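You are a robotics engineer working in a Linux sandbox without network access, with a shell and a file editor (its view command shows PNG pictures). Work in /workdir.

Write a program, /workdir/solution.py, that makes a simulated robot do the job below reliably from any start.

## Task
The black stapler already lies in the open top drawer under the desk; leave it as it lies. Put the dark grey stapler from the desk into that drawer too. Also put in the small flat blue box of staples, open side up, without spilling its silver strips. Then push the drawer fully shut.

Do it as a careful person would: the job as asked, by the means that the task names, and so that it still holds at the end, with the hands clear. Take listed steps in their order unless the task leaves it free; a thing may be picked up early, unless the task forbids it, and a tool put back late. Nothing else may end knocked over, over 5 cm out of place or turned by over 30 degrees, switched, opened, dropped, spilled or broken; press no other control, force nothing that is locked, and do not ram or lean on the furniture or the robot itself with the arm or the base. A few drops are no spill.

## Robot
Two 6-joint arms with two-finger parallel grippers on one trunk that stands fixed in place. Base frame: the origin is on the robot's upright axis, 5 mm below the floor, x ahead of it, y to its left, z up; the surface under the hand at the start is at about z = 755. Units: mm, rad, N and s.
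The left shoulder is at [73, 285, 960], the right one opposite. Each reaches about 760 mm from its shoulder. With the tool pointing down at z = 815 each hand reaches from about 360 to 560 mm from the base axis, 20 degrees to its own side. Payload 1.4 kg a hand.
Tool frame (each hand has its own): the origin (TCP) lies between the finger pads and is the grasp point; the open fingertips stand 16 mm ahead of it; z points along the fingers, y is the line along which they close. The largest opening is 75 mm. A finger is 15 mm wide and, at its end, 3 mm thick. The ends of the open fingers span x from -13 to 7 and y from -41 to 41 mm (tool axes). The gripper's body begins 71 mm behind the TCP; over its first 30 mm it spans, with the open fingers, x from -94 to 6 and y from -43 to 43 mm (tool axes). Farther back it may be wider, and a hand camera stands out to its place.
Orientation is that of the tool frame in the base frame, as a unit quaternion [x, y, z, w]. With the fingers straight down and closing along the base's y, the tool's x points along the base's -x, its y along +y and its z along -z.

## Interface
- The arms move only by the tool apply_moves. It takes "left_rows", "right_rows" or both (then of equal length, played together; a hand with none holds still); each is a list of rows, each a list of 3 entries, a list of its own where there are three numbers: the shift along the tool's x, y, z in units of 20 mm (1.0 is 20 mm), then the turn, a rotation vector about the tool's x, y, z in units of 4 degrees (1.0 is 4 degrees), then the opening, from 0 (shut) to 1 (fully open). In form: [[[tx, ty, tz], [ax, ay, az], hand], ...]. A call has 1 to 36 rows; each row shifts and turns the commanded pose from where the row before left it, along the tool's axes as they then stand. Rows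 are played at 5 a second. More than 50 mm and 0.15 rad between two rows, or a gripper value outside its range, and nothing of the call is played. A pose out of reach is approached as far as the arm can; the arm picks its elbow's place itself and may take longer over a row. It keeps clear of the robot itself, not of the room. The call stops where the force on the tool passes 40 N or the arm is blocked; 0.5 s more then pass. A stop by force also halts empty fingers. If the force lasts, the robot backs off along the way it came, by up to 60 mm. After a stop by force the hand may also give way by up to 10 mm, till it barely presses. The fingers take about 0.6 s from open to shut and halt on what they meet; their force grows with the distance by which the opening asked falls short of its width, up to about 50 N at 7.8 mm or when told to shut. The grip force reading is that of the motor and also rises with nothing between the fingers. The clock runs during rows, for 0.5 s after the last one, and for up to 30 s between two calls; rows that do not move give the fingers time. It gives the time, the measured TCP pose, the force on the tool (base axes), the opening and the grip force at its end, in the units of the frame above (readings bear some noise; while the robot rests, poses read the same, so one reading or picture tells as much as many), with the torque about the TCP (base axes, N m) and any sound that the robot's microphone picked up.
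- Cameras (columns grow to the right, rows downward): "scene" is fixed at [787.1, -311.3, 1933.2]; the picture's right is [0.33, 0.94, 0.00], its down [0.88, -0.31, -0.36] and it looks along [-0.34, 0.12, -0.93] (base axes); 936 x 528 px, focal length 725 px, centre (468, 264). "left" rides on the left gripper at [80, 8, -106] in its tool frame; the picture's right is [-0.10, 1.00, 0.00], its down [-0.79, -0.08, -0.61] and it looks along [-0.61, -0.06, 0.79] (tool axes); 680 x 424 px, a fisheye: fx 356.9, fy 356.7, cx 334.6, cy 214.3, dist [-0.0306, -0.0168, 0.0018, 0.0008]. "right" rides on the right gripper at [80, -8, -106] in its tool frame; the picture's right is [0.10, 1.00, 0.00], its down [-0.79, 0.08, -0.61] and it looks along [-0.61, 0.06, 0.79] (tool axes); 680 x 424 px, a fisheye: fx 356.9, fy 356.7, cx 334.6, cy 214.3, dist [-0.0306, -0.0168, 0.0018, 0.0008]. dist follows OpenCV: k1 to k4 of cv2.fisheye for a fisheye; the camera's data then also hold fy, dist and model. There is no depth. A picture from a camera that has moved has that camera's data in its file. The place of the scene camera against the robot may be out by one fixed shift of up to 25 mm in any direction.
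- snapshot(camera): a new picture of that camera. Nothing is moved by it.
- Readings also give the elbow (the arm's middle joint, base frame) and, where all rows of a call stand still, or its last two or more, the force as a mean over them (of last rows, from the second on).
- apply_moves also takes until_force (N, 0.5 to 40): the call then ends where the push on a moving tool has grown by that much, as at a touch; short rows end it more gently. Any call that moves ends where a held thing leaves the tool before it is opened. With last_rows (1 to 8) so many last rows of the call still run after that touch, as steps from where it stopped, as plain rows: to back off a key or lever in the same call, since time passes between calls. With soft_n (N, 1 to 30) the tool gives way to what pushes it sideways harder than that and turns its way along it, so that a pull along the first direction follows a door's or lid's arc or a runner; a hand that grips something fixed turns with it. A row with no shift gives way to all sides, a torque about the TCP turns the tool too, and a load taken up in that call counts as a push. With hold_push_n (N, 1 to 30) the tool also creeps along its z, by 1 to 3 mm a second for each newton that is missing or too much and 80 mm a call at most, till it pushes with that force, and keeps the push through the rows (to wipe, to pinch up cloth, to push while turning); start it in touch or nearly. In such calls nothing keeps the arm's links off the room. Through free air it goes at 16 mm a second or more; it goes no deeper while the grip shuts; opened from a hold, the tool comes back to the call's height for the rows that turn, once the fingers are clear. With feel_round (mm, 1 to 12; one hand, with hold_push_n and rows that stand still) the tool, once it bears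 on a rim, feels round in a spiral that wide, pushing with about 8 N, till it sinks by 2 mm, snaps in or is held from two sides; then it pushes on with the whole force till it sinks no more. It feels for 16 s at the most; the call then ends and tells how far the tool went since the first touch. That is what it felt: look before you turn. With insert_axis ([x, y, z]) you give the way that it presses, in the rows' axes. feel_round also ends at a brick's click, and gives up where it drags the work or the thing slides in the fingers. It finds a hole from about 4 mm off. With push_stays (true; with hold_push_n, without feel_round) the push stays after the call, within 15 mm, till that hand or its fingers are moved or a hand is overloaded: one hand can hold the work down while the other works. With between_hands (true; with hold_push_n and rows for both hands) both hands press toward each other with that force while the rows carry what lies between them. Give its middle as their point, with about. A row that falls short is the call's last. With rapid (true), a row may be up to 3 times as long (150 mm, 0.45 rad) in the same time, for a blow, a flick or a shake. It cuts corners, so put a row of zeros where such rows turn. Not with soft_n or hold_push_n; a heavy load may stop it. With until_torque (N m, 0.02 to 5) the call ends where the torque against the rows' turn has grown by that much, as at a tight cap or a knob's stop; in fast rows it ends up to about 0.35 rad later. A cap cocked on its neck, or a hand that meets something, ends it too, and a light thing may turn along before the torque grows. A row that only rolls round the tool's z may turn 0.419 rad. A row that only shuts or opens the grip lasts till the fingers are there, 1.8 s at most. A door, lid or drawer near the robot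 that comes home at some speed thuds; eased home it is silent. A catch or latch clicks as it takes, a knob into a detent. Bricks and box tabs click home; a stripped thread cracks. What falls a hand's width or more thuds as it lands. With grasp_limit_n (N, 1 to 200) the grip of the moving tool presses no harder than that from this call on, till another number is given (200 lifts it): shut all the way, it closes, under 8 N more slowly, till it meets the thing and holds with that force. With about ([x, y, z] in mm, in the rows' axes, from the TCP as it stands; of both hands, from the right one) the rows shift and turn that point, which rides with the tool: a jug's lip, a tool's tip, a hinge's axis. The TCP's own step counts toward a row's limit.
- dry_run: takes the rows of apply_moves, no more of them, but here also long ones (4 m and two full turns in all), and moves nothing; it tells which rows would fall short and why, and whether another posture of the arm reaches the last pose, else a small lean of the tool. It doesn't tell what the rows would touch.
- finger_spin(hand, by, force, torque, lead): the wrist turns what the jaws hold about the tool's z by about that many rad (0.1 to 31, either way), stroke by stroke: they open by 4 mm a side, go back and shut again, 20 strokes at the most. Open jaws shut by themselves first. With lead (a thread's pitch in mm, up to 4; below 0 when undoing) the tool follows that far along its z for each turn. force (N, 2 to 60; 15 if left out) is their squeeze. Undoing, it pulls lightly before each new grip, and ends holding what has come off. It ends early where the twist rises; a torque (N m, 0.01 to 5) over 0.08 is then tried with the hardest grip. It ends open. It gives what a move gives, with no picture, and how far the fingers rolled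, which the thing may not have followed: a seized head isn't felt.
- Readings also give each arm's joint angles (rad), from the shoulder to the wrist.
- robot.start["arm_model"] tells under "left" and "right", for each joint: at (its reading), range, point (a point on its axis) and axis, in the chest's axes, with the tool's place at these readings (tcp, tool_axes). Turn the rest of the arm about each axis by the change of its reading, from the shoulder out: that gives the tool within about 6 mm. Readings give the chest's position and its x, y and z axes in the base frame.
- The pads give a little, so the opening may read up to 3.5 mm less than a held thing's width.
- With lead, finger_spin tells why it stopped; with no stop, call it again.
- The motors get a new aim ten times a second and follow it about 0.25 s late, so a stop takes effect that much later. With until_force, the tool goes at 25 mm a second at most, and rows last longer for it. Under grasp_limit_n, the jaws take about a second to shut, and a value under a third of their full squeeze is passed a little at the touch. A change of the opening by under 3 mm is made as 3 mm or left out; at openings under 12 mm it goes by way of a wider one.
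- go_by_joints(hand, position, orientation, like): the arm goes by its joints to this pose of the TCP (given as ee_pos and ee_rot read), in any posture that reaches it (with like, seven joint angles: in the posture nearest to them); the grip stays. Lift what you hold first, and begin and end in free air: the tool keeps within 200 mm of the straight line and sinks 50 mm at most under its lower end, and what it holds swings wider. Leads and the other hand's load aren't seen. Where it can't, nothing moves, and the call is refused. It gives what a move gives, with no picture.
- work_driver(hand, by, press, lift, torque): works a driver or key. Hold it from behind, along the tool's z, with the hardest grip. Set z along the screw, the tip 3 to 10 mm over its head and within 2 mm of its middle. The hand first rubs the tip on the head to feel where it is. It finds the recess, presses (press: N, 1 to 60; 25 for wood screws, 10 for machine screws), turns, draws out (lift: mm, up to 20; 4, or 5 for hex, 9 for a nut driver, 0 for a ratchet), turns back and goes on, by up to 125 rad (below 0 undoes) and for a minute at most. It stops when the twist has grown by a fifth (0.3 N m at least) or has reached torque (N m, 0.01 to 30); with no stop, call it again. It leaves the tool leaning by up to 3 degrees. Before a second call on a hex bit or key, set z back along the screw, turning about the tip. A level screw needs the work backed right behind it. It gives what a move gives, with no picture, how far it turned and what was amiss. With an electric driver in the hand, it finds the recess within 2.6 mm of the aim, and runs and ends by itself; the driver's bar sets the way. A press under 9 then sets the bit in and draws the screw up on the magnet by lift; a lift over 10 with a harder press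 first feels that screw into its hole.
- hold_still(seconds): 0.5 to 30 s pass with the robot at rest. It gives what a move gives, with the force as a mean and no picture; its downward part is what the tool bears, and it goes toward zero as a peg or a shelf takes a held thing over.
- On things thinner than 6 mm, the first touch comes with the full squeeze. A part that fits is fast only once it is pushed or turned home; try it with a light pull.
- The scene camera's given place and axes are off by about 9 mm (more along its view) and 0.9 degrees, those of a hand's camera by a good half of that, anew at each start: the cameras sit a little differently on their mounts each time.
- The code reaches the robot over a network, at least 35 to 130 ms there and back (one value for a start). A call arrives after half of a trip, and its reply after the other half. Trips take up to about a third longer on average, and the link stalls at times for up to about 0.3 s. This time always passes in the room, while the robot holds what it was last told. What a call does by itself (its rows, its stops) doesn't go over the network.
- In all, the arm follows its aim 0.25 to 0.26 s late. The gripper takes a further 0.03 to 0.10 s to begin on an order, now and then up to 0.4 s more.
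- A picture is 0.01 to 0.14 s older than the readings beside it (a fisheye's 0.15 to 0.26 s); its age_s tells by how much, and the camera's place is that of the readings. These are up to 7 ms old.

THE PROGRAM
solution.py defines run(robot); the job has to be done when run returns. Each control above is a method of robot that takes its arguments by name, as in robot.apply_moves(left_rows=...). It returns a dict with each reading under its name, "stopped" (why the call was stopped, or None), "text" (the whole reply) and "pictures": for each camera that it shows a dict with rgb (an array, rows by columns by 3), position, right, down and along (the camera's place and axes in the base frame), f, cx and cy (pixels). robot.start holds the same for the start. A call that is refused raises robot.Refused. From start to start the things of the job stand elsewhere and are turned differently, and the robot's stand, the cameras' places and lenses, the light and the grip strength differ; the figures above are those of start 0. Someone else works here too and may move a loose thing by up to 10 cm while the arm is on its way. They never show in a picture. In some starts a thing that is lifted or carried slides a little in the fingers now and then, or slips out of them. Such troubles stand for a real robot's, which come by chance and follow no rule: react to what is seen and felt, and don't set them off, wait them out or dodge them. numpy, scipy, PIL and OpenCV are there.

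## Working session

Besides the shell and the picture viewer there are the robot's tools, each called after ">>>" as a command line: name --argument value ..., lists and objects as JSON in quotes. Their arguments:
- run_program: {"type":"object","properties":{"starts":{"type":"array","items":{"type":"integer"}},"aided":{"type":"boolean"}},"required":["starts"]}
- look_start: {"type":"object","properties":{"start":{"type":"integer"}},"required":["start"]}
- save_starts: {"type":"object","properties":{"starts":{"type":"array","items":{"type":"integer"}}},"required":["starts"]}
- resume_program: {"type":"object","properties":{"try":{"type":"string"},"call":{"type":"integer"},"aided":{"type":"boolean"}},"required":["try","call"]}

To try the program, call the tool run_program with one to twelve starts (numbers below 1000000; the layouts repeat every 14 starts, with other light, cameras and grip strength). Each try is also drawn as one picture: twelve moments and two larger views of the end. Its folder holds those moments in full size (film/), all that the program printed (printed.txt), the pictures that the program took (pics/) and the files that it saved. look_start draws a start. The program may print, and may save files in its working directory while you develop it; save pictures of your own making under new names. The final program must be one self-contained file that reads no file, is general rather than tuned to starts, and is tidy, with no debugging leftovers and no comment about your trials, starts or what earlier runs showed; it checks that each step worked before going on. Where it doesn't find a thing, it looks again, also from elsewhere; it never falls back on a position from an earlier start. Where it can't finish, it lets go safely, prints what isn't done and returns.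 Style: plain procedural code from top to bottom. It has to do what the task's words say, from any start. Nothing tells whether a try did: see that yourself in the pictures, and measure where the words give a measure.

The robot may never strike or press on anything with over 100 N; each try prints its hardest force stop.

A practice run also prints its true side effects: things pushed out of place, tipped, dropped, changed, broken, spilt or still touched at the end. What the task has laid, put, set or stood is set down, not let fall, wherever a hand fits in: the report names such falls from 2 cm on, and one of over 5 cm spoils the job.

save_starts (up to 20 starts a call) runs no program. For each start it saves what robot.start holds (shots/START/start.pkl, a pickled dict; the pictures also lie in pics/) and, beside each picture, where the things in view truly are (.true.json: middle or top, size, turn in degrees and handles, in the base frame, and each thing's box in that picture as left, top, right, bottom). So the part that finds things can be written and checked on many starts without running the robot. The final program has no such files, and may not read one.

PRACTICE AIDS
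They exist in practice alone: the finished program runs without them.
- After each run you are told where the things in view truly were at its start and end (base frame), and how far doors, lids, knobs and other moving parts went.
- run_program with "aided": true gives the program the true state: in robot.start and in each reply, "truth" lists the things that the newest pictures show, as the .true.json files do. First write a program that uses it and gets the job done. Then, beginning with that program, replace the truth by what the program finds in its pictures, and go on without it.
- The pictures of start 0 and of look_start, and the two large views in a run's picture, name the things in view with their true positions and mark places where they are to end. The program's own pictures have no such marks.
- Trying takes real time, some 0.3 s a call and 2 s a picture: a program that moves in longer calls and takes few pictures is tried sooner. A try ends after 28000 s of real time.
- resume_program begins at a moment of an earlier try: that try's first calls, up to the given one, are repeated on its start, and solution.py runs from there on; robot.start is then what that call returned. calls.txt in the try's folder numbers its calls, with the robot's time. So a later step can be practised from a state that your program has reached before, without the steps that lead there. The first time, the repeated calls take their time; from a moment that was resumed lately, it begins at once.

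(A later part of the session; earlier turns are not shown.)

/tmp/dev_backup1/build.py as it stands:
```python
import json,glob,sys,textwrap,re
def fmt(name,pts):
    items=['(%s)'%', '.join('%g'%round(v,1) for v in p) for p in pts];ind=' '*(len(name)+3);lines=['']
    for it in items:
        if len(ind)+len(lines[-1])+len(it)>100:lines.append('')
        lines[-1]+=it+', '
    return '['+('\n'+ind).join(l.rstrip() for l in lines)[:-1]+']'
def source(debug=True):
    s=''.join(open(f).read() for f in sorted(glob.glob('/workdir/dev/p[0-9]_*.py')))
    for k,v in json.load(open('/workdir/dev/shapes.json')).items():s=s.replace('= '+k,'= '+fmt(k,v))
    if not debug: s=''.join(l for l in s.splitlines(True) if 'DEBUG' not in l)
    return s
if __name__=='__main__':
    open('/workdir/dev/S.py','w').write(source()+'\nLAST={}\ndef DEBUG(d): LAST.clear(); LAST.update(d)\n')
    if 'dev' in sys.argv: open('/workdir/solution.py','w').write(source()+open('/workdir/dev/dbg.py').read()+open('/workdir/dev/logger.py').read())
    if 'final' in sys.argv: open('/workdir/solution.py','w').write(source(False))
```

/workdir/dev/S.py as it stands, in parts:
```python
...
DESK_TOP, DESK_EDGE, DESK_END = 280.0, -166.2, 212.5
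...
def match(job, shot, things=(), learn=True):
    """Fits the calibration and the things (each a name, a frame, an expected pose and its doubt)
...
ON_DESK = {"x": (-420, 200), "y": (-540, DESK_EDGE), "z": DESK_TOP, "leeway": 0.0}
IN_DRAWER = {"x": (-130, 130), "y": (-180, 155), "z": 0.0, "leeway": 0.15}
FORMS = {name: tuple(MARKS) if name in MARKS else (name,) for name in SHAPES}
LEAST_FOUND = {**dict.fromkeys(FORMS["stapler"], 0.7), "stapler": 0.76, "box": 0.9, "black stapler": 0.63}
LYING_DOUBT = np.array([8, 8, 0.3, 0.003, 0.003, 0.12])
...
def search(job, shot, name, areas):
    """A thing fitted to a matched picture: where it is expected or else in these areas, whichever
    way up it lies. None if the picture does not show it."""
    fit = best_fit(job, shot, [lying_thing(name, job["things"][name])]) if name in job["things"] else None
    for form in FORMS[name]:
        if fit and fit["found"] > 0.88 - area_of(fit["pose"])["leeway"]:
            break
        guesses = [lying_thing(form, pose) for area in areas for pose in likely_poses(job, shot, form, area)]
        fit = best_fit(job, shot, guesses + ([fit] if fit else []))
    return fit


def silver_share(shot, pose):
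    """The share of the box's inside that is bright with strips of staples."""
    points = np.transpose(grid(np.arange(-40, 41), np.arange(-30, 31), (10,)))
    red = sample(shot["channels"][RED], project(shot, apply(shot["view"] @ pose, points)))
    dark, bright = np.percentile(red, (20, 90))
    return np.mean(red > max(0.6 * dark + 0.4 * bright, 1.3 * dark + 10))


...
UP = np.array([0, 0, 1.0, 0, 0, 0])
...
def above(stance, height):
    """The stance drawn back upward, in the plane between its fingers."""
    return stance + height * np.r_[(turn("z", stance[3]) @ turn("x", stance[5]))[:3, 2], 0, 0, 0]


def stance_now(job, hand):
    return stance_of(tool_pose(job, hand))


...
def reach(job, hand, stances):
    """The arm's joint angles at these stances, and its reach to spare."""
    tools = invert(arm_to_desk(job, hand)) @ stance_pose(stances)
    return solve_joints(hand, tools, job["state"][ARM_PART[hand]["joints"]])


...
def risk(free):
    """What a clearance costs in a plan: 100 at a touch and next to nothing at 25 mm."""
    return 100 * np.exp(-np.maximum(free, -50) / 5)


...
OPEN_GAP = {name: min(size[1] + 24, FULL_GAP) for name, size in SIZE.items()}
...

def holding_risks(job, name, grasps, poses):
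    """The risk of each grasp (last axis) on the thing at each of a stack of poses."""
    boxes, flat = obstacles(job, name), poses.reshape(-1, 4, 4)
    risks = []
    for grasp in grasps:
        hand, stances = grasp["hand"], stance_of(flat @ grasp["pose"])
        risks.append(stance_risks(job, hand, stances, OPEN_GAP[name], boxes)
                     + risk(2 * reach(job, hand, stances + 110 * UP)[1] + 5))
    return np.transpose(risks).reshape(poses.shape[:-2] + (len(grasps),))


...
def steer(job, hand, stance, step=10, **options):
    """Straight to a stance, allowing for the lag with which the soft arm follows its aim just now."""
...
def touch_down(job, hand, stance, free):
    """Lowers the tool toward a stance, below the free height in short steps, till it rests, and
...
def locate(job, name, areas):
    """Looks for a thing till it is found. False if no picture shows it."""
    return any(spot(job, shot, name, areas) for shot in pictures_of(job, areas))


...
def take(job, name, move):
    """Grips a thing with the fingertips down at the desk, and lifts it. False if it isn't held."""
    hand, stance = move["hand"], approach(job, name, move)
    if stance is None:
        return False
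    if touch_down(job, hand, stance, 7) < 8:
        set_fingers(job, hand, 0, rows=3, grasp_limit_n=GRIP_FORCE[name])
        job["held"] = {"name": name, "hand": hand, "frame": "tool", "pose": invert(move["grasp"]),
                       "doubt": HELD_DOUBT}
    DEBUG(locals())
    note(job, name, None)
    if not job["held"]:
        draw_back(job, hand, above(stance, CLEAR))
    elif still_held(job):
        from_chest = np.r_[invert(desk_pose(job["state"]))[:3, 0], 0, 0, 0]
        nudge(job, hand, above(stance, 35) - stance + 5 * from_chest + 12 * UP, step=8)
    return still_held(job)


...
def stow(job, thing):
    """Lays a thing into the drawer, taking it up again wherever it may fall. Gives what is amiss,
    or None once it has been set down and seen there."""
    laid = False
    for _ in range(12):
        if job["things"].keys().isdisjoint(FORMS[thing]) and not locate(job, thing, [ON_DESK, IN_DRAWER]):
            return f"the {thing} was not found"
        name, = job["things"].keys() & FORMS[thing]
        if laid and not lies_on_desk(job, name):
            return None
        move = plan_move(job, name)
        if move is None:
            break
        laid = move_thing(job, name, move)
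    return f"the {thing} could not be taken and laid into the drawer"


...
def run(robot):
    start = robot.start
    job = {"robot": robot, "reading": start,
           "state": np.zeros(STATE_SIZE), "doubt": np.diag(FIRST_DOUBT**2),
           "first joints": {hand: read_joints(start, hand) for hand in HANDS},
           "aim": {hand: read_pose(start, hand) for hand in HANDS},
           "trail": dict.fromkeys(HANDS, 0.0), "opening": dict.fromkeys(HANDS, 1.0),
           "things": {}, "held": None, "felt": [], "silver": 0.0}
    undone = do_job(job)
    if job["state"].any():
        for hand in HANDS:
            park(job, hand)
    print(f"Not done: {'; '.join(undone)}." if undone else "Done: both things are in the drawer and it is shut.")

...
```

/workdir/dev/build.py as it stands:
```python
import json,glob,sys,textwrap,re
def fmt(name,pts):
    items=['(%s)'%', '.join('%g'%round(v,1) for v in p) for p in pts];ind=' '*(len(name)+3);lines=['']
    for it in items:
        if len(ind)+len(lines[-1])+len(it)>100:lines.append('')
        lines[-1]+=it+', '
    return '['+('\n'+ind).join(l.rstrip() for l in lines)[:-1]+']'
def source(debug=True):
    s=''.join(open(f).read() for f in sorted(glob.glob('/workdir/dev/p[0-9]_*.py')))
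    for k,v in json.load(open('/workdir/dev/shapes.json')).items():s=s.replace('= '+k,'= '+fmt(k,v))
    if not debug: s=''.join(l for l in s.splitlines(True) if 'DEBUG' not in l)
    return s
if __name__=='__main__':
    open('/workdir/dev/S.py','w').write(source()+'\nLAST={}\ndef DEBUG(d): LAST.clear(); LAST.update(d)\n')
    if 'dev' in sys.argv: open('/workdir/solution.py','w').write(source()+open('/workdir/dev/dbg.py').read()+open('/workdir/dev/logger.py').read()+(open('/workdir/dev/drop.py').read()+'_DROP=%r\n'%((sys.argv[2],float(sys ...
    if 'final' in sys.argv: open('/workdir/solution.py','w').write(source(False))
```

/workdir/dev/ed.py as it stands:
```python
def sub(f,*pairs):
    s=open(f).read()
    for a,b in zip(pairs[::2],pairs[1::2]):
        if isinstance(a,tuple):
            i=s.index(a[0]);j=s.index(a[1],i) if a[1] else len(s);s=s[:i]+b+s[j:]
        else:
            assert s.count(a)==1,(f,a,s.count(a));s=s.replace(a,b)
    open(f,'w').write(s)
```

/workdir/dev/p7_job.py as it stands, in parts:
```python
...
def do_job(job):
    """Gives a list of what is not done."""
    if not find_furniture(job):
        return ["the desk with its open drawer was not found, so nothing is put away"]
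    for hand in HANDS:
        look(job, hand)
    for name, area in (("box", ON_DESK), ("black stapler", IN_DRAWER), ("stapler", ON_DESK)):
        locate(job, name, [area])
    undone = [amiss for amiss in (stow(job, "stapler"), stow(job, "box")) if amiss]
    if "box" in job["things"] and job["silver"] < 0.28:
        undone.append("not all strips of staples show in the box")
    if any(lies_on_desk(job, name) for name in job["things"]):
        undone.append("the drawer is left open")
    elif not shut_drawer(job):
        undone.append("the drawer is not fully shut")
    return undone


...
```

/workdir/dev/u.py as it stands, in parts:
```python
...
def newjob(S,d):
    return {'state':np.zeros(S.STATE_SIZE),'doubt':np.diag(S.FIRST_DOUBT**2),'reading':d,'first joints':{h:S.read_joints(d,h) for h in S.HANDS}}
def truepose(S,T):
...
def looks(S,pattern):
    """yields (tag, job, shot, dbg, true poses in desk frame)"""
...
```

```bash
cd /workdir/dev; grep -h "search stapler on" ../runs/014_*/out.txt | grep -o "its [a-z]* side [a-z]* \[(\[[^]]*\], '[0-9. ]*'" | awk -F"'" '{split($2,a," "); if (a[1]>0.62) print}' | cut -c5- | head -40; grep -h "TRUE grey" ../runs/014_*/out.txt | awk -F, '$5+0>30' | head -20
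```

```text
left side scene [([-224.0, -300.0, 280.0], '0.78 0.58'
right side scene [([-226.0, -300.0, 280.0], '0.82 0.60'
left side right [([-244.0, -304.0, 280.0], '0.84 1.44'
right side right [([-244.0, -304.0, 280.0], '0.84 1.44'
left side right [([-246.0, -302.0, 280.0], '0.85 1.43'
right side right [([-246.0, -302.0, 280.0], '0.85 1.43'
right side scene [([-145.0, -210.0, 280.0], '0.74 0.29'
left side left [([84.0, -69.0, 0.0], '0.65 1.06'
right side scene [([-102.0, -228.0, 280.0], '0.67 2.10'
right side scene [([-18.0, -280.0, 280.0], '0.70 0.33'
left side scene [([-301.0, -408.0, 280.0], '0.70 0.15'
left side scene [([-98.0, -276.0, 280.0], '0.88 0.20'
right side scene [([-63.0, -171.0, 280.0], '0.83 0.14'
left side scene [([-250.0, -374.0, 280.0], '0.88 1.10'
right side scene [([-250.0, -374.0, 280.0], '0.88 1.10'
left side right [([-251.0, -374.0, 280.0], '0.82 1.08'
right side right [([-251.0, -374.0, 280.0], '0.82 1.08'
left side right [([-251.0, -375.0, 280.0], '0.88 1.18'
right side right [([-251.0, -375.0, 280.0], '0.88 1.18'
left side right [([-252.0, -375.0, 280.0], '0.86 1.18'
right side right [([-252.0, -375.0, 280.0], '0.86 1.18'
right side left [([28.0, 163.0, -0.0], '0.75 0.21'
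left side scene [([-130.0, -153.0, -0.0], '0.83 0.13'
right side scene [([-149.0, -233.0, 280.0], '0.65 1.83'
left side scene [([8.0, 67.0, 0.0], '0.74 1.87'
right side left [([5.0, 63.0, 0.0], '0.66 0.94'
right side left [([12.0, 64.0, -0.0], '0.73 0.93'
right side left [([13.0, 66.0, -0.0], '0.64 1.14'
left side left [([14.0, 67.0, -0.0], '0.65 1.15'
right side left [([14.0, 68.0, -0.0], '0.67 1.18'
left side left [([50.0, 182.0, 0.0], '0.66 0.37'
right side left [([29.0, 2.0, 10.0], '0.63 0.98'
right side left [([-36.0, 37.0, -0.0], '0.78 0.91'
left side scene [([-174.0, -369.0, 280.0], '0.82 1.77'
right side scene [([-174.0, -369.0, 280.0], '0.82 1.77'
left side left [([88.0, -30.0, -0.0], '0.63 0.94'
right side left [([83.0, -29.0, 0.0], '0.65 1.06'
right side right [([50.0, -30.0, 0.0], '0.72 1.03'
left side scene [([-102.0, -218.0, 280.0], '0.75 0.85'
right side scene [([-103.0, -218.0, 280.0], '0.75 0.85'
     TRUE grey stapler [-66.0, 51.0, 38.0, 68.0, 169.0]
     TRUE grey stapler [-60.0, 58.0, 33.0, 69.0, 171.0]
     TRUE grey stapler [-44.0, 72.0, 35.0, 68.0, 170.0]
     TRUE grey stapler [-53.0, 66.0, 38.0, 66.0, 168.0]
     TRUE grey stapler [-52.0, -213.0, 39.0, 66.0, 168.0]
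     TRUE grey stapler [-52.0, -277.0, 39.0, 66.0, 168.0]
     TRUE grey stapler [2.0, 70.0, 19.0, -140.0, 91.0]
     TRUE grey stapler [-7.0, 79.0, 35.0, 144.0, 83.0]
     TRUE grey stapler [-31.0, 50.0, 124.0, 46.0, 90.0]
     TRUE grey stapler [-28.0, 48.0, 77.0, 46.0, 90.0]
     TRUE grey stapler [-25.0, 47.0, 19.0, 111.0, 91.0]
     TRUE grey stapler [-21.0, 50.0, 19.0, 98.0, 91.0]
     TRUE grey stapler [-26.0, -297.0, 20.0, 98.0, 91.0]
```

```bash
cd /workdir/dev; export OMP_NUM_THREADS=1; python3 - <<'EOF'
from ed import sub
sub('p4_find.py','''dict.fromkeys(FORMS["stapler"], 0.7)''','''dict.fromkeys(FORMS["stapler"], 0.78)''',
'''    """A thing fitted to a matched picture: where it is expected or else in these areas, whichever
    way up it lies. None if the picture does not show it."""''','''    """A thing fitted to a matched picture: where it is expected or else in these areas, and once it
    has been lost, also lying on its side. None if the picture does not show it."""''',
'''    for form in FORMS[name]:
        if fit and''','''    for form in FORMS[name] if job["lost"] else [name]:
        if fit and''',
'''max(0.6 * dark + 0.4 * bright, 1.3 * dark + 10)''','''max(np.sqrt((dark + 3) * bright), 1.3 * dark + 10)''')
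sub('p7_job.py','''        if job["things"].keys().isdisjoint(FORMS[thing]) and not locate(job, thing, [ON_DESK, IN_DRAWER]):
            return f"the {thing} was not found"
''','''        if job["things"].keys().isdisjoint(FORMS[thing]):
            job["lost"] = True
            if not locate(job, thing, [ON_DESK, IN_DRAWER]):
                return f"the {thing} was not found"
''','''"held": None, "felt": [],''','''"held": None, "lost": False, "felt": [],''',
'''    if touch_down(job, hand, stance, 7) < 8:
''','''    if touch_down(job, hand, stance, 7) < 8:
        if overhangs(name, stance):
            steer(job, hand, above(stance_now(job, hand), 5))
''')
sub('p5_plan.py','''def holding_risks(''','''def overhangs(name, stances):
    """Whether an open finger stands beyond the desk's edge, on which it may catch as it shuts."""
    outer = stances[..., 1] + OPEN_GAP[name] / 2 * abs(np.cos(stances[..., 3]))
    return (stances[..., 2] > DESK_TOP) & (outer > DESK_EDGE - 8)


def holding_risks(''','''                     + risk(2 * reach(job, hand, stances + 110 * UP)[1] + 5))''','''                     + risk(2 * reach(job, hand, stances + 110 * UP)[1] + 5) + 20 * overhangs(name, stances))''')
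sub('u.py',"'reading':d,","'reading':d,'lost':False,")
EOF
python3 build.py; cat > t_silver.py <<'EOF'
from u import *
import S,sys,glob
from multiprocessing import Pool
def one(run):
    out=[]
    for tag,job,mk,dbg,P in looks(S,run):
        th=[t for t in dbg['things'] if t['name']=='box' and t['frame']=='desk' and t['pose'][2,3]<100]
        if not th:continue
        shot=mk();f=S.match(job,shot,th,learn=False)[1][0]
        out.append((tag,f['found'],f['in view'],S.silver_share(shot,f['pose'])))
    return out
runs=[d.split('/')[-1] for p in sys.argv[1:] for d in sorted(glob.glob('/workdir/runs/'+p))]
R=sum(Pool(2).map(one,runs,1),[]);A=np.array([r[1:] for r in R]);print(len(A),A.mean(0),A.max(0))
for r in R:
    if r[1]<.85 or r[2]<.9 or r[3]<.4:print(r[0],np.round(r[1:],2))
EOF
python3 t_silver.py '015_*' '011_*' '010_*' '009_*'; python3 t_route.py | cut -c1-230
```

```text
39 [1.   0.75 0.45] [1.   0.99 0.52]
015_120 67 [1.   0.63 0.47]
015_121 139 [0.93 0.73 0.44]
015_122 68 [1.   0.68 0.47]
015_123 71 [1.   0.69 0.45]
015_124 132 [1.   0.64 0.47]
015_125 73 [0.98 0.7  0.47]
015_127 98 [1.   0.72 0.48]
015_128 68 [0.98 0.68 0.45]
015_129 70 [1.   0.68 0.44]
015_130 123 [1.   0.51 0.32]
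015_131 72 [1.   0.62 0.45]
011_100 67 [1.   0.68 0.45]
011_101 72 [1.   0.75 0.43]
011_102 99 [0.94 0.65 0.47]
011_104 98 [1.   0.61 0.45]
011_106 87 [1.   0.9  0.43]
011_108 67 [1.   0.76 0.45]
011_109 68 [1.   0.7  0.46]
011_110 68 [1.   0.64 0.47]
011_111 66 [1.   0.79 0.45]
010_10 68 [1.   0.77 0.44]
010_11 69 [1.   0.74 0.45]
010_4 68 [1.   0.71 0.46]
010_5 77 [1.   0.9  0.45]
010_6 97 [1.   0.62 0.47]
010_8 75 [1.   0.78 0.43]
010_9 67 [1.   0.85 0.46]
009_0 61 [1.   0.75 0.46]
009_1 60 [1.   0.71 0.43]
009_12 164 [1.   0.6  0.52]
009_2 64 [1.   0.67 0.47]
009_6 100 [1.   0.69 0.48]
0 stapler right risk 24 turn -4 len 523 harm 382 lack 0 top 54 t 1.2 | 0 box right risk 5 turn 0 len 430 harm 332 lack 0 top 35 t 1.2 | 
1 stapler right risk 39 turn -82 len 650 harm 583 lack 1 top 47 t 1.3 | 1 box right risk 9 turn -0 len 371 harm 304 lack 0 top 35 t 1.3 | 
2 stapler right risk 21 turn 55 len 584 harm 413 lack 1 top 61 t 1.2 | 2 box right risk 8 turn 0 len 427 harm 340 lack 0 top 35 t 1.3 | 
3 stapler right risk 22 turn 100 len 704 harm 475 lack 0 top 61 t 1.2 | 3 box right risk 7 turn 0 len 427 harm 340 lack 0 top 35 t 1.3 | 
4 stapler right risk 53 turn -153 len 406 harm 136 lack 0 top 35 t 0.6 | 4 stapler left risk 29 turn 75 len 558 harm 1173 lack 0 top 53 t 1.2 | 4 box right risk 6 turn -0 len 371 harm 306 lack 0 top 35 t 1.3 | 
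5 stapler right risk 70 turn -81 len 687 harm 473 lack 1 top 55 t 1.2 | 5 box right risk 6 turn -0 len 414 harm 333 lack 0 top 35 t 1.3 | 
6 stapler right risk 62 turn 10 len 61 harm 21 lack 0 top 35 t 0.6 | 6 stapler left risk 36 turn 75 len 574 harm 1294 lack 0 top 56 t 1.3 | 6 box right risk 12 turn -0 len 367 harm 309 lack 0 top 36 t 1.3 | 
7 stapler right risk 20 turn 30 len 496 harm 995 lack 0 top 48 t 1.3 | 7 box right risk 2 turn 0 len 415 harm 306 lack 0 top 35 t 1.3 | 
8 stapler right risk 27 turn 43 len 642 harm 445 lack 0 top 60 t 1.3 | 8 box right risk 8 turn 0 len 423 harm 336 lack 0 top 36 t 1.3 | 
9 stapler right risk 21 turn 106 len 750 harm 534 lack 0 top 59 t 1.3 | 9 box right risk 7 turn 0 len 430 harm 332 lack 0 top 35 t 1.3 | 
10 stapler right risk 15 turn -28 len 611 harm 429 lack 0 top 49 t 1.4 | 10 box right risk 5 turn 0 len 414 harm 333 lack 0 top 35 t 1.4 | 
11 stapler right risk 33 turn -48 len 535 harm 399 lack 0 top 47 t 1.3 | 11 box right risk 9 turn 0 len 415 harm 336 lack 0 top 36 t 1.3 | 
12 stapler right risk 88 turn 0 len 68 harm 24 lack 0 top 35 t 0.7 | 12 stapler left risk 66 turn -60 len 634 harm 655 lack 0 top 54 t 1.2 | 12 box right risk 42 turn -90 len 284 harm 93 lack 0 top 35 t 0.6 | 12 box left risk 14 t
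13 stapler right risk 26 turn 51 len 607 harm 1153 lack 1 top 48 t 1.4 | 13 box right risk 7 turn -0 len 442 harm 354 lack 0 top 39 t 1.4 | 
```

```bash
cd /workdir/dev; export OMP_NUM_THREADS=1; python3 - <<'EOF'
from ed import sub
sub('p7_job.py','job["silver"] < 0.28','job["silver"] < 0.35')
EOF
python3 build.py dev; python3 -c "import ast;ast.parse(open('/workdir/solution.py').read())"
```

```text
(no output)
```

>>> run_program --starts '[132,133,134,135,136,137,138,139,140,141,142,144]'

```text
start 132: the program ran to its end; ended at 166 s after 90 calls; force stops 0; side effects: none; picture: runs/016_start132/film.png
truly, at the start (base frame, mm): grey stapler middle [299.0, -267.0, 767.0], turned -171.0 degrees; top desk drawer top [534.0, 45.0, 472.0], turned -176.0 degrees; staple box middle [467.0, -227.0, 758.0], turned -176.0 degrees; top drawer middle [534.0, 59.0, 498.0], slid to 341.0 (shut 0.0, open 350.0); grey stapler release button middle [288.0, -198.0, 767.0], slid to -0.0 (shut 0.0, open 3.0); grey stapler lever middle [300.0, -275.0, 795.0], turned to -0.0 degrees (shut 0.0, open 10.0); staple strip middle [441.0, -231.0, 758.0], turned -173.0 degrees; staple strip middle [467.0, -228.0, 758.0], turned -176.0 degrees; staple strip middle [493.0, -225.0, 758.0], turned -179.0 degrees; drawer key middle [367.0, 215.0, 581.0], turned to 0.0 degrees (shut 0.0, open 90.0)
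truly, at the end (base frame, mm): top drawer middle [561.0, -281.0, 498.0], slid to -0.0 (shut 0.0, open 350.0); desk lamp middle [199.0, -775.0, 979.0], turned -86.0 degrees; desk lamp switch middle [275.0, -816.0, 773.0], slid to -0.0 (shut 0.0, open 2.0); invoice top sheet middle [-79.0, -556.0, 752.0], its own corners [[-20.0, -442.0, 752.0], [-166.0, -461.0, 752.0], [-139.0, -669.0, 752.0], [8.0, -650.0, 752.0]], 100% lying open; invoice bottom sheet middle [-84.0, -553.0, 752.0], its own corners [[-27.0, -438.0, 752.0], [-173.0, -461.0, 752.0], [-140.0, -668.0, 752.0], [6.0, -645.0, 752.0]], 100% lying open; desk lamp plug middle [407.0, -874.0, 921.0], turned -176.0 degrees; desk lamp cord middle [401.0, -838.0, 795.0]
truly, parts that move: top drawer slides from 0 (shut) to 350 (open) mm: 341 at the start, -0 to 341 on the way, -0 at the end; grey stapler release button slides from 0 (shut) to 3 (open) mm: -0 at the start, -0 to -0 on the way, -0 at the end; grey stapler lever turns from 0 (shut) to 10 (open) degrees: -0 at the start, -0 to -0 on the way, -0 at the end; drawer key turns from 0 (shut) to 90 (open) degrees: 0 at the start, 0 to 0 on the way, 0 at the end; black stapler lever turns from 0 (shut) to 12 (open) degrees: -0 at the start, -0 to -0 on the way, -0 at the end; black stapler magazine turns from 0 (shut) to 8 (open) degrees: 0 at the start, 0 to 0 on the way, 0 at the end; black stapler tray slides from 0 (shut) to 82 (open) mm: 0.2 at the start, 0.2 to 0.2 on the way, 0.2 at the end; middle drawer slides from 0 (shut) to 350 (open) mm: 0 at the start, 0 to 0 on the way, 0 at the end
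Done: both things are in the drawer and it is shut. | cpu 43 s

start 133: the program ran to its end; ended at 155 s after 86 calls; force stops 0; side effects: none; picture: runs/016_start133/film.png
truly, at the start (base frame, mm): grey stapler middle [242.0, -441.0, 768.0], turned 54.0 degrees; top desk drawer top [454.0, -93.0, 472.0], turned 174.0 degrees; staple box middle [339.0, -348.0, 759.0], turned 174.0 degrees; top drawer middle [457.0, -80.0, 498.0], slid to 341.0 (shut 0.0, open 350.0); grey stapler lever middle [236.0, -436.0, 796.0], turned to -0.0 degrees (shut 0.0, open 10.0); grey stapler magazine middle [245.0, -443.0, 783.0], turned to 0.0 degrees (shut 0.0, open 6.0); grey stapler tray middle [233.0, -434.0, 779.0], slid to 0.2 (shut 0.0, open 82.0); staple strip middle [313.0, -348.0, 759.0], turned 177.0 degrees; staple strip middle [339.0, -349.0, 759.0], turned 174.0 degrees; staple strip middle [364.0, -351.0, 759.0], turned 171.0 degrees; drawer key middle [321.0, 104.0, 581.0], turned to 0.0 degrees (shut 0.0, open 90.0)
truly, at the end (base frame, mm): top drawer middle [421.0, -419.0, 498.0], slid to -0.0 (shut 0.0, open 350.0); drawer key middle [285.0, -235.0, 581.0], turned to 0.0 degrees (shut 0.0, open 90.0)
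truly, parts that move: top drawer slides from 0 (shut) to 350 (open) mm: 341 at the start, -0 to 341 on the way, -0 at the end; grey stapler lever turns from 0 (shut) to 10 (open) degrees: -0 at the start, -0 to -0 on the way, -0 at the end; grey stapler magazine turns from 0 (shut) to 6 (open) degrees: 0 at the start, 0 to 0 on the way, 0 at the end; grey stapler tray slides from 0 (shut) to 82 (open) mm: 0.2 at the start, 0 to 0.2 on the way, 0 at the end; drawer key turns from 0 (shut) to 90 (open) degrees: 0 at the start, 0 to 0 on the way, 0 at the end; black stapler lever turns from 0 (shut) to 12 (open) degrees: -0 at the start, -0 to -0 on the way, -0 at the end; middle drawer slides from 0 (shut) to 350 (open) mm: 0 at the start, 0 to 0 on the way, 0 at the end; lock bar slides from 0 (shut) to 6 (open) mm: -0 at the start, -0 to -0 on the way, -0 at the end
Done: both things are in the drawer and it is shut. | cpu 44 s

start 134: the program ran to its end; ended at 164 s after 93 calls; force stops 0; side effects: none; picture: runs/016_start134/film.png
truly, at the start (base frame, mm): grey stapler middle [286.0, -449.0, 775.0], turned 47.0 degrees; top desk drawer top [520.0, -52.0, 479.0], turned -179.0 degrees; staple box middle [434.0, -319.0, 766.0], turned -179.0 degrees; top drawer middle [521.0, -38.0, 506.0], slid to 341.0 (shut 0.0, open 350.0); staple strip middle [408.0, -321.0, 766.0], turned -176.0 degrees; grey stapler lever middle [280.0, -444.0, 803.0], turned to -0.0 degrees (shut 0.0, open 10.0); staple strip middle [434.0, -320.0, 766.0], turned -179.0 degrees; grey stapler tray middle [277.0, -441.0, 786.0], slid to 0.2 (shut 0.0, open 82.0); grey stapler magazine middle [288.0, -451.0, 791.0], turned to 0.0 degrees (shut 0.0, open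 6.0); staple strip middle [460.0, -318.0, 766.0], turned 178.0 degrees; grey stapler release button middle [337.0, -496.0, 774.0], slid to -0.0 (shut 0.0, open 3.0); drawer key middle [365.0, 129.0, 588.0], turned to 0.0 degrees (shut 0.0, open 90.0)
truly, at the end (base frame, mm): top drawer middle [524.0, -379.0, 506.0], slid to -0.0 (shut 0.0, open 350.0); desk lamp middle [130.0, -847.0, 987.0], turned -89.0 degrees; drawer key middle [368.0, -212.0, 588.0], turned to 0.0 degrees (shut 0.0, open 90.0)
truly, parts that move: top drawer slides from 0 (shut) to 350 (open) mm: 341 at the start, -0 to 341 on the way, -0 at the end; grey stapler lever turns from 0 (shut) to 10 (open) degrees: -0 at the start, -0 to -0 on the way, -0 at the end; grey stapler tray slides from 0 (shut) to 82 (open) mm: 0.2 at the start, 0.2 to 0.2 on the way, 0.2 at the end; grey stapler magazine turns from 0 (shut) to 6 (open) degrees: 0 at the start, 0 to 0 on the way, 0 at the end; grey stapler release button slides from 0 (shut) to 3 (open) mm: -0 at the start, -0 to -0 on the way, -0 at the end; drawer key turns from 0 (shut) to 90 (open) degrees: 0 at the start, 0 to 0 on the way, 0 at the end; black stapler lever turns from 0 (shut) to 12 (open) degrees: -0 at the start, -0 to -0 on the way, -0 at the end; middle drawer slides from 0 (shut) to 350 (open) mm: 0 at the start, 0 to 0 on the way, 0 at the end
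Done: both things are in the drawer and it is shut. | cpu 31 s

start 135: the program ran to its end; ended at 193 s after 94 calls; force stops 0; side effects: none; picture: runs/016_start135/film.png
truly, at the start (base frame, mm): grey stapler middle [301.0, -486.0, 763.0], turned -21.0 degrees; top desk drawer top [528.0, -105.0, 467.0], turned 175.0 degrees; staple box middle [415.0, -361.0, 754.0], turned 175.0 degrees; top drawer middle [530.0, -91.0, 494.0], slid to 341.0 (shut 0.0, open 350.0); staple strip middle [389.0, -361.0, 754.0], turned 178.0 degrees; staple strip middle [415.0, -362.0, 754.0], turned 175.0 degrees; staple strip middle [441.0, -364.0, 754.0], turned 172.0 degrees; grey stapler lever middle [304.0, -479.0, 791.0], turned to -0.0 degrees (shut 0.0, open 10.0); grey stapler tray middle [305.0, -476.0, 774.0], slid to 0.2 (shut 0.0, open 82.0); grey stapler magazine middle [300.0, -489.0, 779.0], turned to 0.0 degrees (shut 0.0, open 6.0); drawer key middle [392.0, 91.0, 576.0], turned to 0.0 degrees (shut 0.0, open 90.0)
truly, at the end (base frame, mm): top drawer middle [498.0, -431.0, 494.0], slid to -0.0 (shut 0.0, open 350.0); drawer key middle [361.0, -248.0, 576.0], turned to 0.0 degrees (shut 0.0, open 90.0)
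truly, parts that move: top drawer slides from 0 (shut) to 350 (open) mm: 341 at the start, -0 to 341 on the way, -0 at the end; grey stapler lever turns from 0 (shut) to 10 (open) degrees: -0 at the start, -0 to -0 on the way, -0 at the end; grey stapler tray slides from 0 (shut) to 82 (open) mm: 0.2 at the start, 0.2 to 0.2 on the way, 0.2 at the end; grey stapler magazine turns from 0 (shut) to 6 (open) degrees: 0 at the start, 0 to 0 on the way, 0 at the end; drawer key turns from 0 (shut) to 90 (open) degrees: 0 at the start, 0 to 0 on the way, 0 at the end; black stapler lever turns from 0 (shut) to 12 (open) degrees: -0 at the start, -0 to -0 on the way, -0 at the end; middle drawer slides from 0 (shut) to 350 (open) mm: 0 at the start, 0 to 0 on the way, 0 at the end; lock bar slides from 0 (shut) to 6 (open) mm: -0 at the start, -0 to -0 on the way, -0 at the end
Done: both things are in the drawer and it is shut. | cpu 49 s

start 136: the program ran to its end; ended at 161 s after 90 calls; force stops 0; side effects: none; picture: runs/016_start136/film.png
truly, at the start (base frame, mm): grey stapler middle [297.0, -465.0, 759.0], turned 115.0 degrees; top desk drawer top [518.0, -81.0, 463.0], turned 177.0 degrees; staple box middle [415.0, -342.0, 750.0], turned 177.0 degrees; top drawer middle [520.0, -68.0, 490.0], slid to 341.0 (shut 0.0, open 350.0); grey stapler lever middle [290.0, -468.0, 787.0], turned to -0.0 degrees (shut 0.0, open 10.0); grey stapler magazine middle [300.0, -464.0, 774.0], turned to 0.0 degrees (shut 0.0, open 6.0); grey stapler release button middle [361.0, -436.0, 758.0], slid to -0.0 (shut 0.0, open 3.0); grey stapler tray middle [287.0, -470.0, 770.0], slid to 0.2 (shut 0.0, open 82.0); staple strip middle [389.0,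 -342.0, 750.0], turned 180.0 degrees; staple strip middle [415.0, -343.0, 750.0], turned 177.0 degrees; staple strip middle [441.0, -343.0, 750.0], turned 174.0 degrees; drawer key middle [376.0, 110.0, 572.0], turned to 0.0 degrees (shut 0.0, open 90.0)
truly, at the end (base frame, mm): top drawer middle [500.0, -408.0, 490.0], slid to -0.0 (shut 0.0, open 350.0); drawer key middle [356.0, -231.0, 572.0], turned to 0.0 degrees (shut 0.0, open 90.0)
truly, parts that move: top drawer slides from 0 (shut) to 350 (open) mm: 341 at the start, -0 to 341.4 on the way, -0 at the end; grey stapler lever turns from 0 (shut) to 10 (open) degrees: -0 at the start, -0 to -0 on the way, -0 at the end; grey stapler magazine turns from 0 (shut) to 6 (open) degrees: 0 at the start, 0 to 0 on the way, 0 at the end; grey stapler release button slides from 0 (shut) to 3 (open) mm: -0 at the start, -0 to -0 on the way, -0 at the end; grey stapler tray slides from 0 (shut) to 82 (open) mm: 0.2 at the start, 0 to 0.2 on the way, 0 at the end; drawer key turns from 0 (shut) to 90 (open) degrees: 0 at the start, 0 to 0 on the way, 0 at the end; black stapler lever turns from 0 (shut) to 12 (open) degrees: -0 at the start, -0 to -0 on the way, -0 at the end; middle drawer slides from 0 (shut) to 350 (open) mm: 0 at the start, 0 to 0 on the way, 0 at the end
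Done: both things are in the drawer and it is shut. | cpu 34 s

start 137: the program ran to its end; ended at 151 s after 85 calls; force stops 0; side effects: none; picture: runs/016_start137/film.png
truly, at the start (base frame, mm): grey stapler middle [281.0, -301.0, 773.0], turned 140.0 degrees; top desk drawer top [524.0, -42.0, 477.0], turned -178.0 degrees; staple box middle [445.0, -310.0, 764.0], turned -178.0 degrees; top drawer middle [525.0, -28.0, 504.0], slid to 341.0 (shut 0.0, open 350.0); grey stapler lever middle [276.0, -307.0, 801.0], turned to -0.0 degrees (shut 0.0, open 10.0); grey stapler magazine middle [283.0, -298.0, 789.0], turned to 0.0 degrees (shut 0.0, open 6.0); grey stapler release button middle [326.0, -247.0, 773.0], slid to -0.0 (shut 0.0, open 3.0); grey stapler tray middle [274.0, -310.0, 784.0], slid to 0.2 (shut 0.0, open 82.0); staple strip middle [419.0, -313.0, 764.0], turned -175.0 degrees; staple strip middle [445.0, -311.0, 764.0], turned -178.0 degrees; staple strip middle [471.0, -309.0, 764.0], turned 179.0 degrees; drawer key middle [365.0, 136.0, 586.0], turned to 0.0 degrees (shut 0.0, open 90.0)
truly, at the end (base frame, mm): top drawer middle [537.0, -369.0, 504.0], slid to -0.0 (shut 0.0, open 350.0); desk lamp middle [154.0, -846.0, 985.0], turned -88.0 degrees; drawer key middle [377.0, -205.0, 586.0], turned to 0.0 degrees (shut 0.0, open 90.0)
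truly, parts that move: top drawer slides from 0 (shut) to 350 (open) mm: 341 at the start, -0 to 341.2 on the way, -0 at the end; grey stapler lever turns from 0 (shut) to 10 (open) degrees: -0 at the start, -0 to -0 on the way, -0 at the end; grey stapler magazine turns from 0 (shut) to 6 (open) degrees: 0 at the start, 0 to 0 on the way, 0 at the end; grey stapler release button slides from 0 (shut) to 3 (open) mm: -0 at the start, -0 to -0 on the way, -0 at the end; grey stapler tray slides from 0 (shut) to 82 (open) mm: 0.2 at the start, 0 to 0.2 on the way, 0 at the end; drawer key turns from 0 (shut) to 90 (open) degrees: 0 at the start, 0 to 0 on the way, 0 at the end; black stapler lever turns from 0 (shut) to 12 (open) degrees: -0 at the start, -0 to -0 on the way, -0 at the end; middle drawer slides from 0 (shut) to 350 (open) mm: 0 at the start, 0 to 0 on the way, 0 at the end
Done: both things are in the drawer and it is shut. | cpu 37 s

start 138: the program ran to its end; ended at 250 s after 144 calls; force stops 1, the hardest at 40 N; side effects: none; picture: runs/016_start138/film.png
truly, at the start (base frame, mm): grey stapler middle [456.0, -211.0, 760.0], turned -141.0 degrees; top desk drawer top [458.0, 200.0, 464.0], turned -141.0 degrees; staple box middle [558.0, -61.0, 751.0], turned -141.0 degrees; top drawer middle [450.0, 211.0, 491.0], slid to 341.0 (shut 0.0, open 350.0); invoice top sheet middle [299.0, -643.0, 744.0], its own corners [[283.0, -516.0, 744.0], [173.0, -616.0, 744.0], [315.0, -771.0, 744.0], [424.0, -671.0, 744.0]], 100% lying open; invoice bottom sheet middle [294.0, -644.0, 744.0], its own corners [[274.0, -517.0, 744.0], [168.0, -619.0, 744.0], [313.0, -771.0, 744.0], [420.0, -668.0, 744.0]], 100% lying open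; grey stapler lever middle [461.0, -217.0, 788.0], turned to -0.0 degrees (shut 0.0, open 10.0); grey stapler tray middle [464.0, -220.0, 771.0], slid to 0.2 (shut 0.0, open 82.0); grey stapler magazine middle [454.0, -209.0, 776.0], turned to 0.0 degrees (shut 0.0, open 6.0); desk lamp middle [653.0, -663.0, 972.0], turned -51.0 degrees; grey stapler release button middle [412.0, -157.0, 759.0], slid to -0.0 (shut 0.0, open 3.0); drawer key middle [224.0, 244.0, 573.0], turned to 0.0 degrees (shut 0.0, open 90.0); staple strip middle [578.0, -45.0, 751.0], turned -144.0 degrees; order form top sheet middle [149.0, -760.0, 744.0], its own corners [[148.0, -632.0, 744.0], [28.0, -717.0, 744.0], [149.0, -889.0, 744.0], [270.0, -803.0, 744.0]], 100% lying open; staple strip middle [559.0, -62.0, 751.0], turned -141.0 degrees; sticky notes middle [354.0, -837.0, 749.0], turned -149.0 degrees
truly, at the end (base frame, mm): top drawer middle [666.0, -52.0, 491.0], slid to -0.0 (shut 0.0, open 350.0); invoice top sheet middle [299.0, -643.0, 744.0], its own corners [[283.0, -516.0, 744.0], [173.0, -616.0, 744.0], [315.0, -771.0, 744.0], [424.0, -671.0, 744.0]], 100% lying open; invoice bottom sheet middle [294.0, -644.0, 744.0], its own corners [[274.0, -517.0, 744.0], [168.0, -619.0, 744.0], [313.0, -771.0, 744.0], [420.0, -668.0, 744.0]], 100% lying open; order form top sheet middle [149.0, -760.0, 744.0], its own corners [[148.0, -632.0, 744.0], [28.0, -717.0, 744.0], [149.0, -889.0, 744.0], [270.0, -803.0, 744.0]], 100% lying open; order form bottom sheet middle [144.0, -760.0, 744.0], its own corners [[140.0, -632.0, 744.0], [22.0, -721.0, 744.0], [148.0, -889.0, 744.0], [266.0, -800.0, 744.0]], 100% lying open
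truly, parts that move: top drawer slides from 0 (shut) to 350 (open) mm: 341 at the start, -0 to 341.2 on the way, -0 at the end; grey stapler lever turns from 0 (shut) to 10 (open) degrees: -0 at the start, -0 to -0 on the way, -0 at the end; grey stapler tray slides from 0 (shut) to 82 (open) mm: 0.2 at the start, 0.2 to 0.2 on the way, 0.2 at the end; grey stapler magazine turns from 0 (shut) to 6 (open) degrees: 0 at the start, 0 to 0 on the way, 0 at the end; grey stapler release button slides from 0 (shut) to 3 (open) mm: -0 at the start, -0 to -0 on the way, -0 at the end; drawer key turns from 0 (shut) to 90 (open) degrees: 0 at the start, 0 to 0 on the way, 0 at the end; desk lamp switch slides from 0 (shut) to 2 (open) mm: -0 at the start, -0 to -0 on the way, -0 at the end; lock bar slides from 0 (shut) to 6 (open) mm: -0 at the start, -0 to -0 on the way, -0 at the end
Done: both things are in the drawer and it is shut. | cpu 56 s

start 139: the program ran to its end; ended at 163 s after 88 calls; force stops 0; side effects: none; picture: runs/016_start139/film.png
truly, at the start (base frame, mm): grey stapler middle [228.0, -417.0, 757.0], turned 156.0 degrees; top desk drawer top [455.0, -47.0, 461.0], turned 177.0 degrees; staple box middle [352.0, -307.0, 748.0], turned 177.0 degrees; top drawer middle [456.0, -33.0, 488.0], slid to 341.0 (shut 0.0, open 350.0); grey stapler lever middle [225.0, -424.0, 785.0], turned to -0.0 degrees (shut 0.0, open 10.0); grey stapler release button middle [257.0, -353.0, 756.0], slid to -0.0 (shut 0.0, open 3.0); staple strip middle [326.0, -308.0, 748.0], turned 180.0 degrees; staple strip middle [352.0, -309.0, 748.0], turned 177.0 degrees; staple strip middle [378.0, -309.0, 748.0], turned 174.0 degrees; drawer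 key middle [311.0, 144.0, 570.0], turned to 0.0 degrees (shut 0.0, open 90.0)
truly, at the end (base frame, mm): top drawer middle [438.0, -373.0, 488.0], slid to -0.0 (shut 0.0, open 350.0); white box lid middle [443.0, -853.0, 925.0], turned 177.0 degrees
truly, parts that move: top drawer slides from 0 (shut) to 350 (open) mm: 341 at the start, -0 to 341 on the way, -0 at the end; grey stapler lever turns from 0 (shut) to 10 (open) degrees: -0 at the start, -0 to -0 on the way, -0 at the end; grey stapler release button slides from 0 (shut) to 3 (open) mm: -0 at the start, -0 to -0 on the way, -0 at the end; drawer key turns from 0 (shut) to 90 (open) degrees: 0 at the start, 0 to 0 on the way, 0 at the end; grey stapler tray slides from 0 (shut) to 82 (open) mm: 0.2 at the start, 0 to 0.2 on the way, 0 at the end; black stapler lever turns from 0 (shut) to 12 (open) degrees: -0 at the start, -0 to -0 on the way, -0 at the end; middle drawer slides from 0 (shut) to 350 (open) mm: 0 at the start, 0 to 0 on the way, 0 at the end; lock bar slides from 0 (shut) to 6 (open) mm: -0 at the start, -0 to -0 on the way, -0 at the end
Done: both things are in the drawer and it is shut. | cpu 46 s

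start 140: the program ran to its end; ended at 168 s after 94 calls; force stops 0; side effects: none; picture: runs/016_start140/film.png
truly, at the start (base frame, mm): grey stapler middle [236.0, -370.0, 776.0], turned 89.0 degrees; top desk drawer top [525.0, -103.0, 480.0], turned 175.0 degrees; staple box middle [415.0, -361.0, 767.0], turned 175.0 degrees; top drawer middle [527.0, -90.0, 507.0], slid to 341.0 (shut 0.0, open 350.0); grey stapler lever middle [228.0, -370.0, 804.0], turned to -0.0 degrees (shut 0.0, open 10.0); grey stapler magazine middle [240.0, -370.0, 792.0], turned to 0.0 degrees (shut 0.0, open 6.0); grey stapler tray middle [225.0, -370.0, 787.0], slid to 0.2 (shut 0.0, open 82.0); staple strip middle [389.0, -361.0, 767.0], turned 178.0 degrees; staple strip middle [415.0, -362.0, 767.0], turned 175.0 degrees; staple strip middle [441.0, -363.0, 767.0], turned 172.0 degrees; drawer key middle [388.0, 91.0, 589.0], turned to 0.0 degrees (shut 0.0, open 90.0)
truly, at the end (base frame, mm): top drawer middle [498.0, -430.0, 507.0], slid to -0.0 (shut 0.0, open 350.0); drawer key middle [359.0, -248.0, 589.0], turned to 0.0 degrees (shut 0.0, open 90.0)
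truly, parts that move: top drawer slides from 0 (shut) to 350 (open) mm: 341 at the start, -0 to 341 on the way, -0 at the end; grey stapler lever turns from 0 (shut) to 10 (open) degrees: -0 at the start, -0 to -0 on the way, -0 at the end; grey stapler magazine turns from 0 (shut) to 6 (open) degrees: 0 at the start, 0 to 0 on the way, 0 at the end; grey stapler tray slides from 0 (shut) to 82 (open) mm: 0.2 at the start, 0.1 to 0.2 on the way, 0.1 at the end; drawer key turns from 0 (shut) to 90 (open) degrees: 0 at the start, 0 to 0 on the way, 0 at the end; black stapler lever turns from 0 (shut) to 12 (open) degrees: -0 at the start, -0 to -0 on the way, -0 at the end; middle drawer slides from 0 (shut) to 350 (open) mm: 0 at the start, 0 to 0 on the way, 0 at the end; lock bar slides from 0 (shut) to 6 (open) mm: -0 at the start, -0 to -0 on the way, -0 at the end
Done: both things are in the drawer and it is shut. | cpu 38 s

start 141: the program ran to its end; ended at 222 s after 130 calls; force stops 0; side effects: none; picture: runs/016_start141/film.png
truly, at the start (base frame, mm): grey stapler middle [278.0, -373.0, 760.0], turned 93.0 degrees; top desk drawer top [518.0, -62.0, 464.0], turned 176.0 degrees; staple box middle [411.0, -320.0, 751.0], turned 176.0 degrees; top drawer middle [520.0, -48.0, 491.0], slid to 341.0 (shut 0.0, open 350.0); grey stapler lever middle [271.0, -373.0, 788.0], turned to -0.0 degrees (shut 0.0, open 10.0); grey stapler magazine middle [282.0, -372.0, 776.0], turned to 0.0 degrees (shut 0.0, open 6.0); grey stapler tray middle [267.0, -373.0, 771.0], slid to 0.2 (shut 0.0, open 82.0); grey stapler release button middle [348.0, -369.0, 759.0], slid to -0.0 (shut 0.0, open 3.0); staple strip middle [385.0,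 -320.0, 751.0], turned 179.0 degrees; staple strip middle [411.0, -321.0, 751.0], turned 176.0 degrees; staple strip middle [437.0, -322.0, 751.0], turned 173.0 degrees; drawer key middle [379.0, 132.0, 573.0], turned to 0.0 degrees (shut 0.0, open 90.0)
truly, at the end (base frame, mm): top drawer middle [495.0, -388.0, 491.0], slid to -0.0 (shut 0.0, open 350.0); desk lamp middle [63.0, -821.0, 972.0], turned -94.0 degrees
truly, parts that move: top drawer slides from 0 (shut) to 350 (open) mm: 341 at the start, -0 to 341 on the way, -0 at the end; grey stapler lever turns from 0 (shut) to 10 (open) degrees: -0 at the start, -0 to 0.5 on the way, -0 at the end; grey stapler magazine turns from 0 (shut) to 6 (open) degrees: 0 at the start, 0 to 0.5 on the way, 0 at the end; grey stapler tray slides from 0 (shut) to 82 (open) mm: 0.2 at the start, 0 to 0.2 on the way, 0 at the end; grey stapler release button slides from 0 (shut) to 3 (open) mm: -0 at the start, -0 to -0 on the way, -0 at the end; drawer key turns from 0 (shut) to 90 (open) degrees: 0 at the start, 0 to 0 on the way, 0 at the end; black stapler lever turns from 0 (shut) to 12 (open) degrees: -0 at the start, -0 to -0 on the way, -0 at the end; black stapler magazine turns from 0 (shut) to 8 (open) degrees: 0 at the start, 0 to 0 on the way, 0 at the end
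Done: both things are in the drawer and it is shut. | cpu 49 s

start 142: the program ran to its end; ended at 147 s after 86 calls; force stops 0; side effects: none; picture: runs/016_start142/film.png
truly, at the start (base frame, mm): grey stapler middle [297.0, -283.0, 773.0], turned 39.0 degrees; top desk drawer top [489.0, -16.0, 477.0], turned -176.0 degrees; staple box middle [418.0, -287.0, 764.0], turned -176.0 degrees; top drawer middle [489.0, -3.0, 504.0], slid to 341.0 (shut 0.0, open 350.0); grey stapler lever middle [292.0, -277.0, 801.0], turned to -0.0 degrees (shut 0.0, open 10.0); grey stapler tray middle [290.0, -274.0, 784.0], slid to 0.2 (shut 0.0, open 82.0); staple strip middle [392.0, -291.0, 764.0], turned -173.0 degrees; staple strip middle [418.0, -288.0, 764.0], turned -176.0 degrees; staple strip middle [444.0, -286.0, 764.0], turned -179.0 degrees; drawer key middle [325.0, 156.0, 586.0], turned to 0.0 degrees (shut 0.0, open 90.0)
truly, at the end (base frame, mm): top drawer middle [510.0, -343.0, 504.0], slid to -0.0 (shut 0.0, open 350.0); desk lamp middle [141.0, -831.0, 985.0], turned -86.0 degrees
truly, parts that move: top drawer slides from 0 (shut) to 350 (open) mm: 341 at the start, -0 to 341 on the way, -0 at the end; grey stapler lever turns from 0 (shut) to 10 (open) degrees: -0 at the start, -0 to -0 on the way, -0 at the end; grey stapler tray slides from 0 (shut) to 82 (open) mm: 0.2 at the start, 0 to 0.2 on the way, 0 at the end; drawer key turns from 0 (shut) to 90 (open) degrees: 0 at the start, 0 to 0 on the way, 0 at the end; grey stapler magazine turns from 0 (shut) to 6 (open) degrees: 0 at the start, 0 to 0 on the way, 0 at the end; black stapler lever turns from 0 (shut) to 12 (open) degrees: -0 at the start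, -0 to -0 on the way, -0 at the end; black stapler tray slides from 0 (shut) to 82 (open) mm: 0.2 at the start, 0.2 to 0.2 on the way, 0.2 at the end; black stapler magazine turns from 0 (shut) to 8 (open) degrees: 0 at the start, 0 to 0 on the way, 0 at the end
Done: both things are in the drawer and it is shut. | cpu 32 s

start 144: the program ran to its end; ended at 208 s after 114 calls; force stops 0; side effects: none; picture: runs/016_start144/film.png
truly, at the start (base frame, mm): grey stapler middle [297.0, -256.0, 772.0], turned -8.0 degrees; top desk drawer top [502.0, 41.0, 476.0], turned -176.0 degrees; staple box middle [431.0, -230.0, 763.0], turned -176.0 degrees; top drawer middle [503.0, 55.0, 502.0], slid to 341.0 (shut 0.0, open 350.0); grey stapler lever middle [298.0, -248.0, 800.0], turned to -0.0 degrees (shut 0.0, open 10.0); grey stapler tray middle [299.0, -244.0, 783.0], slid to 0.2 (shut 0.0, open 82.0); staple strip middle [405.0, -233.0, 763.0], turned -173.0 degrees; staple strip middle [431.0, -231.0, 763.0], turned -176.0 degrees; staple strip middle [457.0, -228.0, 763.0], turned -179.0 degrees; drawer key middle [339.0, 214.0, 585.0], turned to 0.0 degrees (shut 0.0, open 90.0)
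truly, at the end (base frame, mm): top drawer middle [524.0, -285.0, 502.0], slid to -0.0 (shut 0.0, open 350.0); desk lamp middle [155.0, -773.0, 984.0], turned -86.0 degrees; desk lamp switch middle [229.0, -815.0, 778.0], slid to -0.0 (shut 0.0, open 2.0); desk lamp plug middle [361.0, -875.0, 926.0], turned -176.0 degrees; white box lid middle [584.0, -761.0, 940.0], turned -176.0 degrees; desk lamp cord middle [355.0, -839.0, 799.0]
truly, parts that move: top drawer slides from 0 (shut) to 350 (open) mm: 341 at the start, -0 to 341 on the way, -0 at the end; grey stapler lever turns from 0 (shut) to 10 (open) degrees: -0 at the start, -0 to -0 on the way, -0 at the end; grey stapler tray slides from 0 (shut) to 82 (open) mm: 0.2 at the start, 0.1 to 0.2 on the way, 0.2 at the end; drawer key turns from 0 (shut) to 90 (open) degrees: 0 at the start, 0 to 0 on the way, 0 at the end; grey stapler release button slides from 0 (shut) to 3 (open) mm: -0 at the start, -0 to -0 on the way, -0 at the end; grey stapler magazine turns from 0 (shut) to 6 (open) degrees: 0 at the start, 0 to 0 on the way, 0 at the end; black stapler lever turns from 0 (shut) to 12 (open) degrees: -0 at the start, -0 to -0 on the way, -0 at the end; grey stapler pusher slides from 0 (shut) to 103 (open) mm: 103 at the start, 103 to 103 on the way, 103 at the end
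Done: both things are in the drawer and it is shut. | cpu 50 s
```

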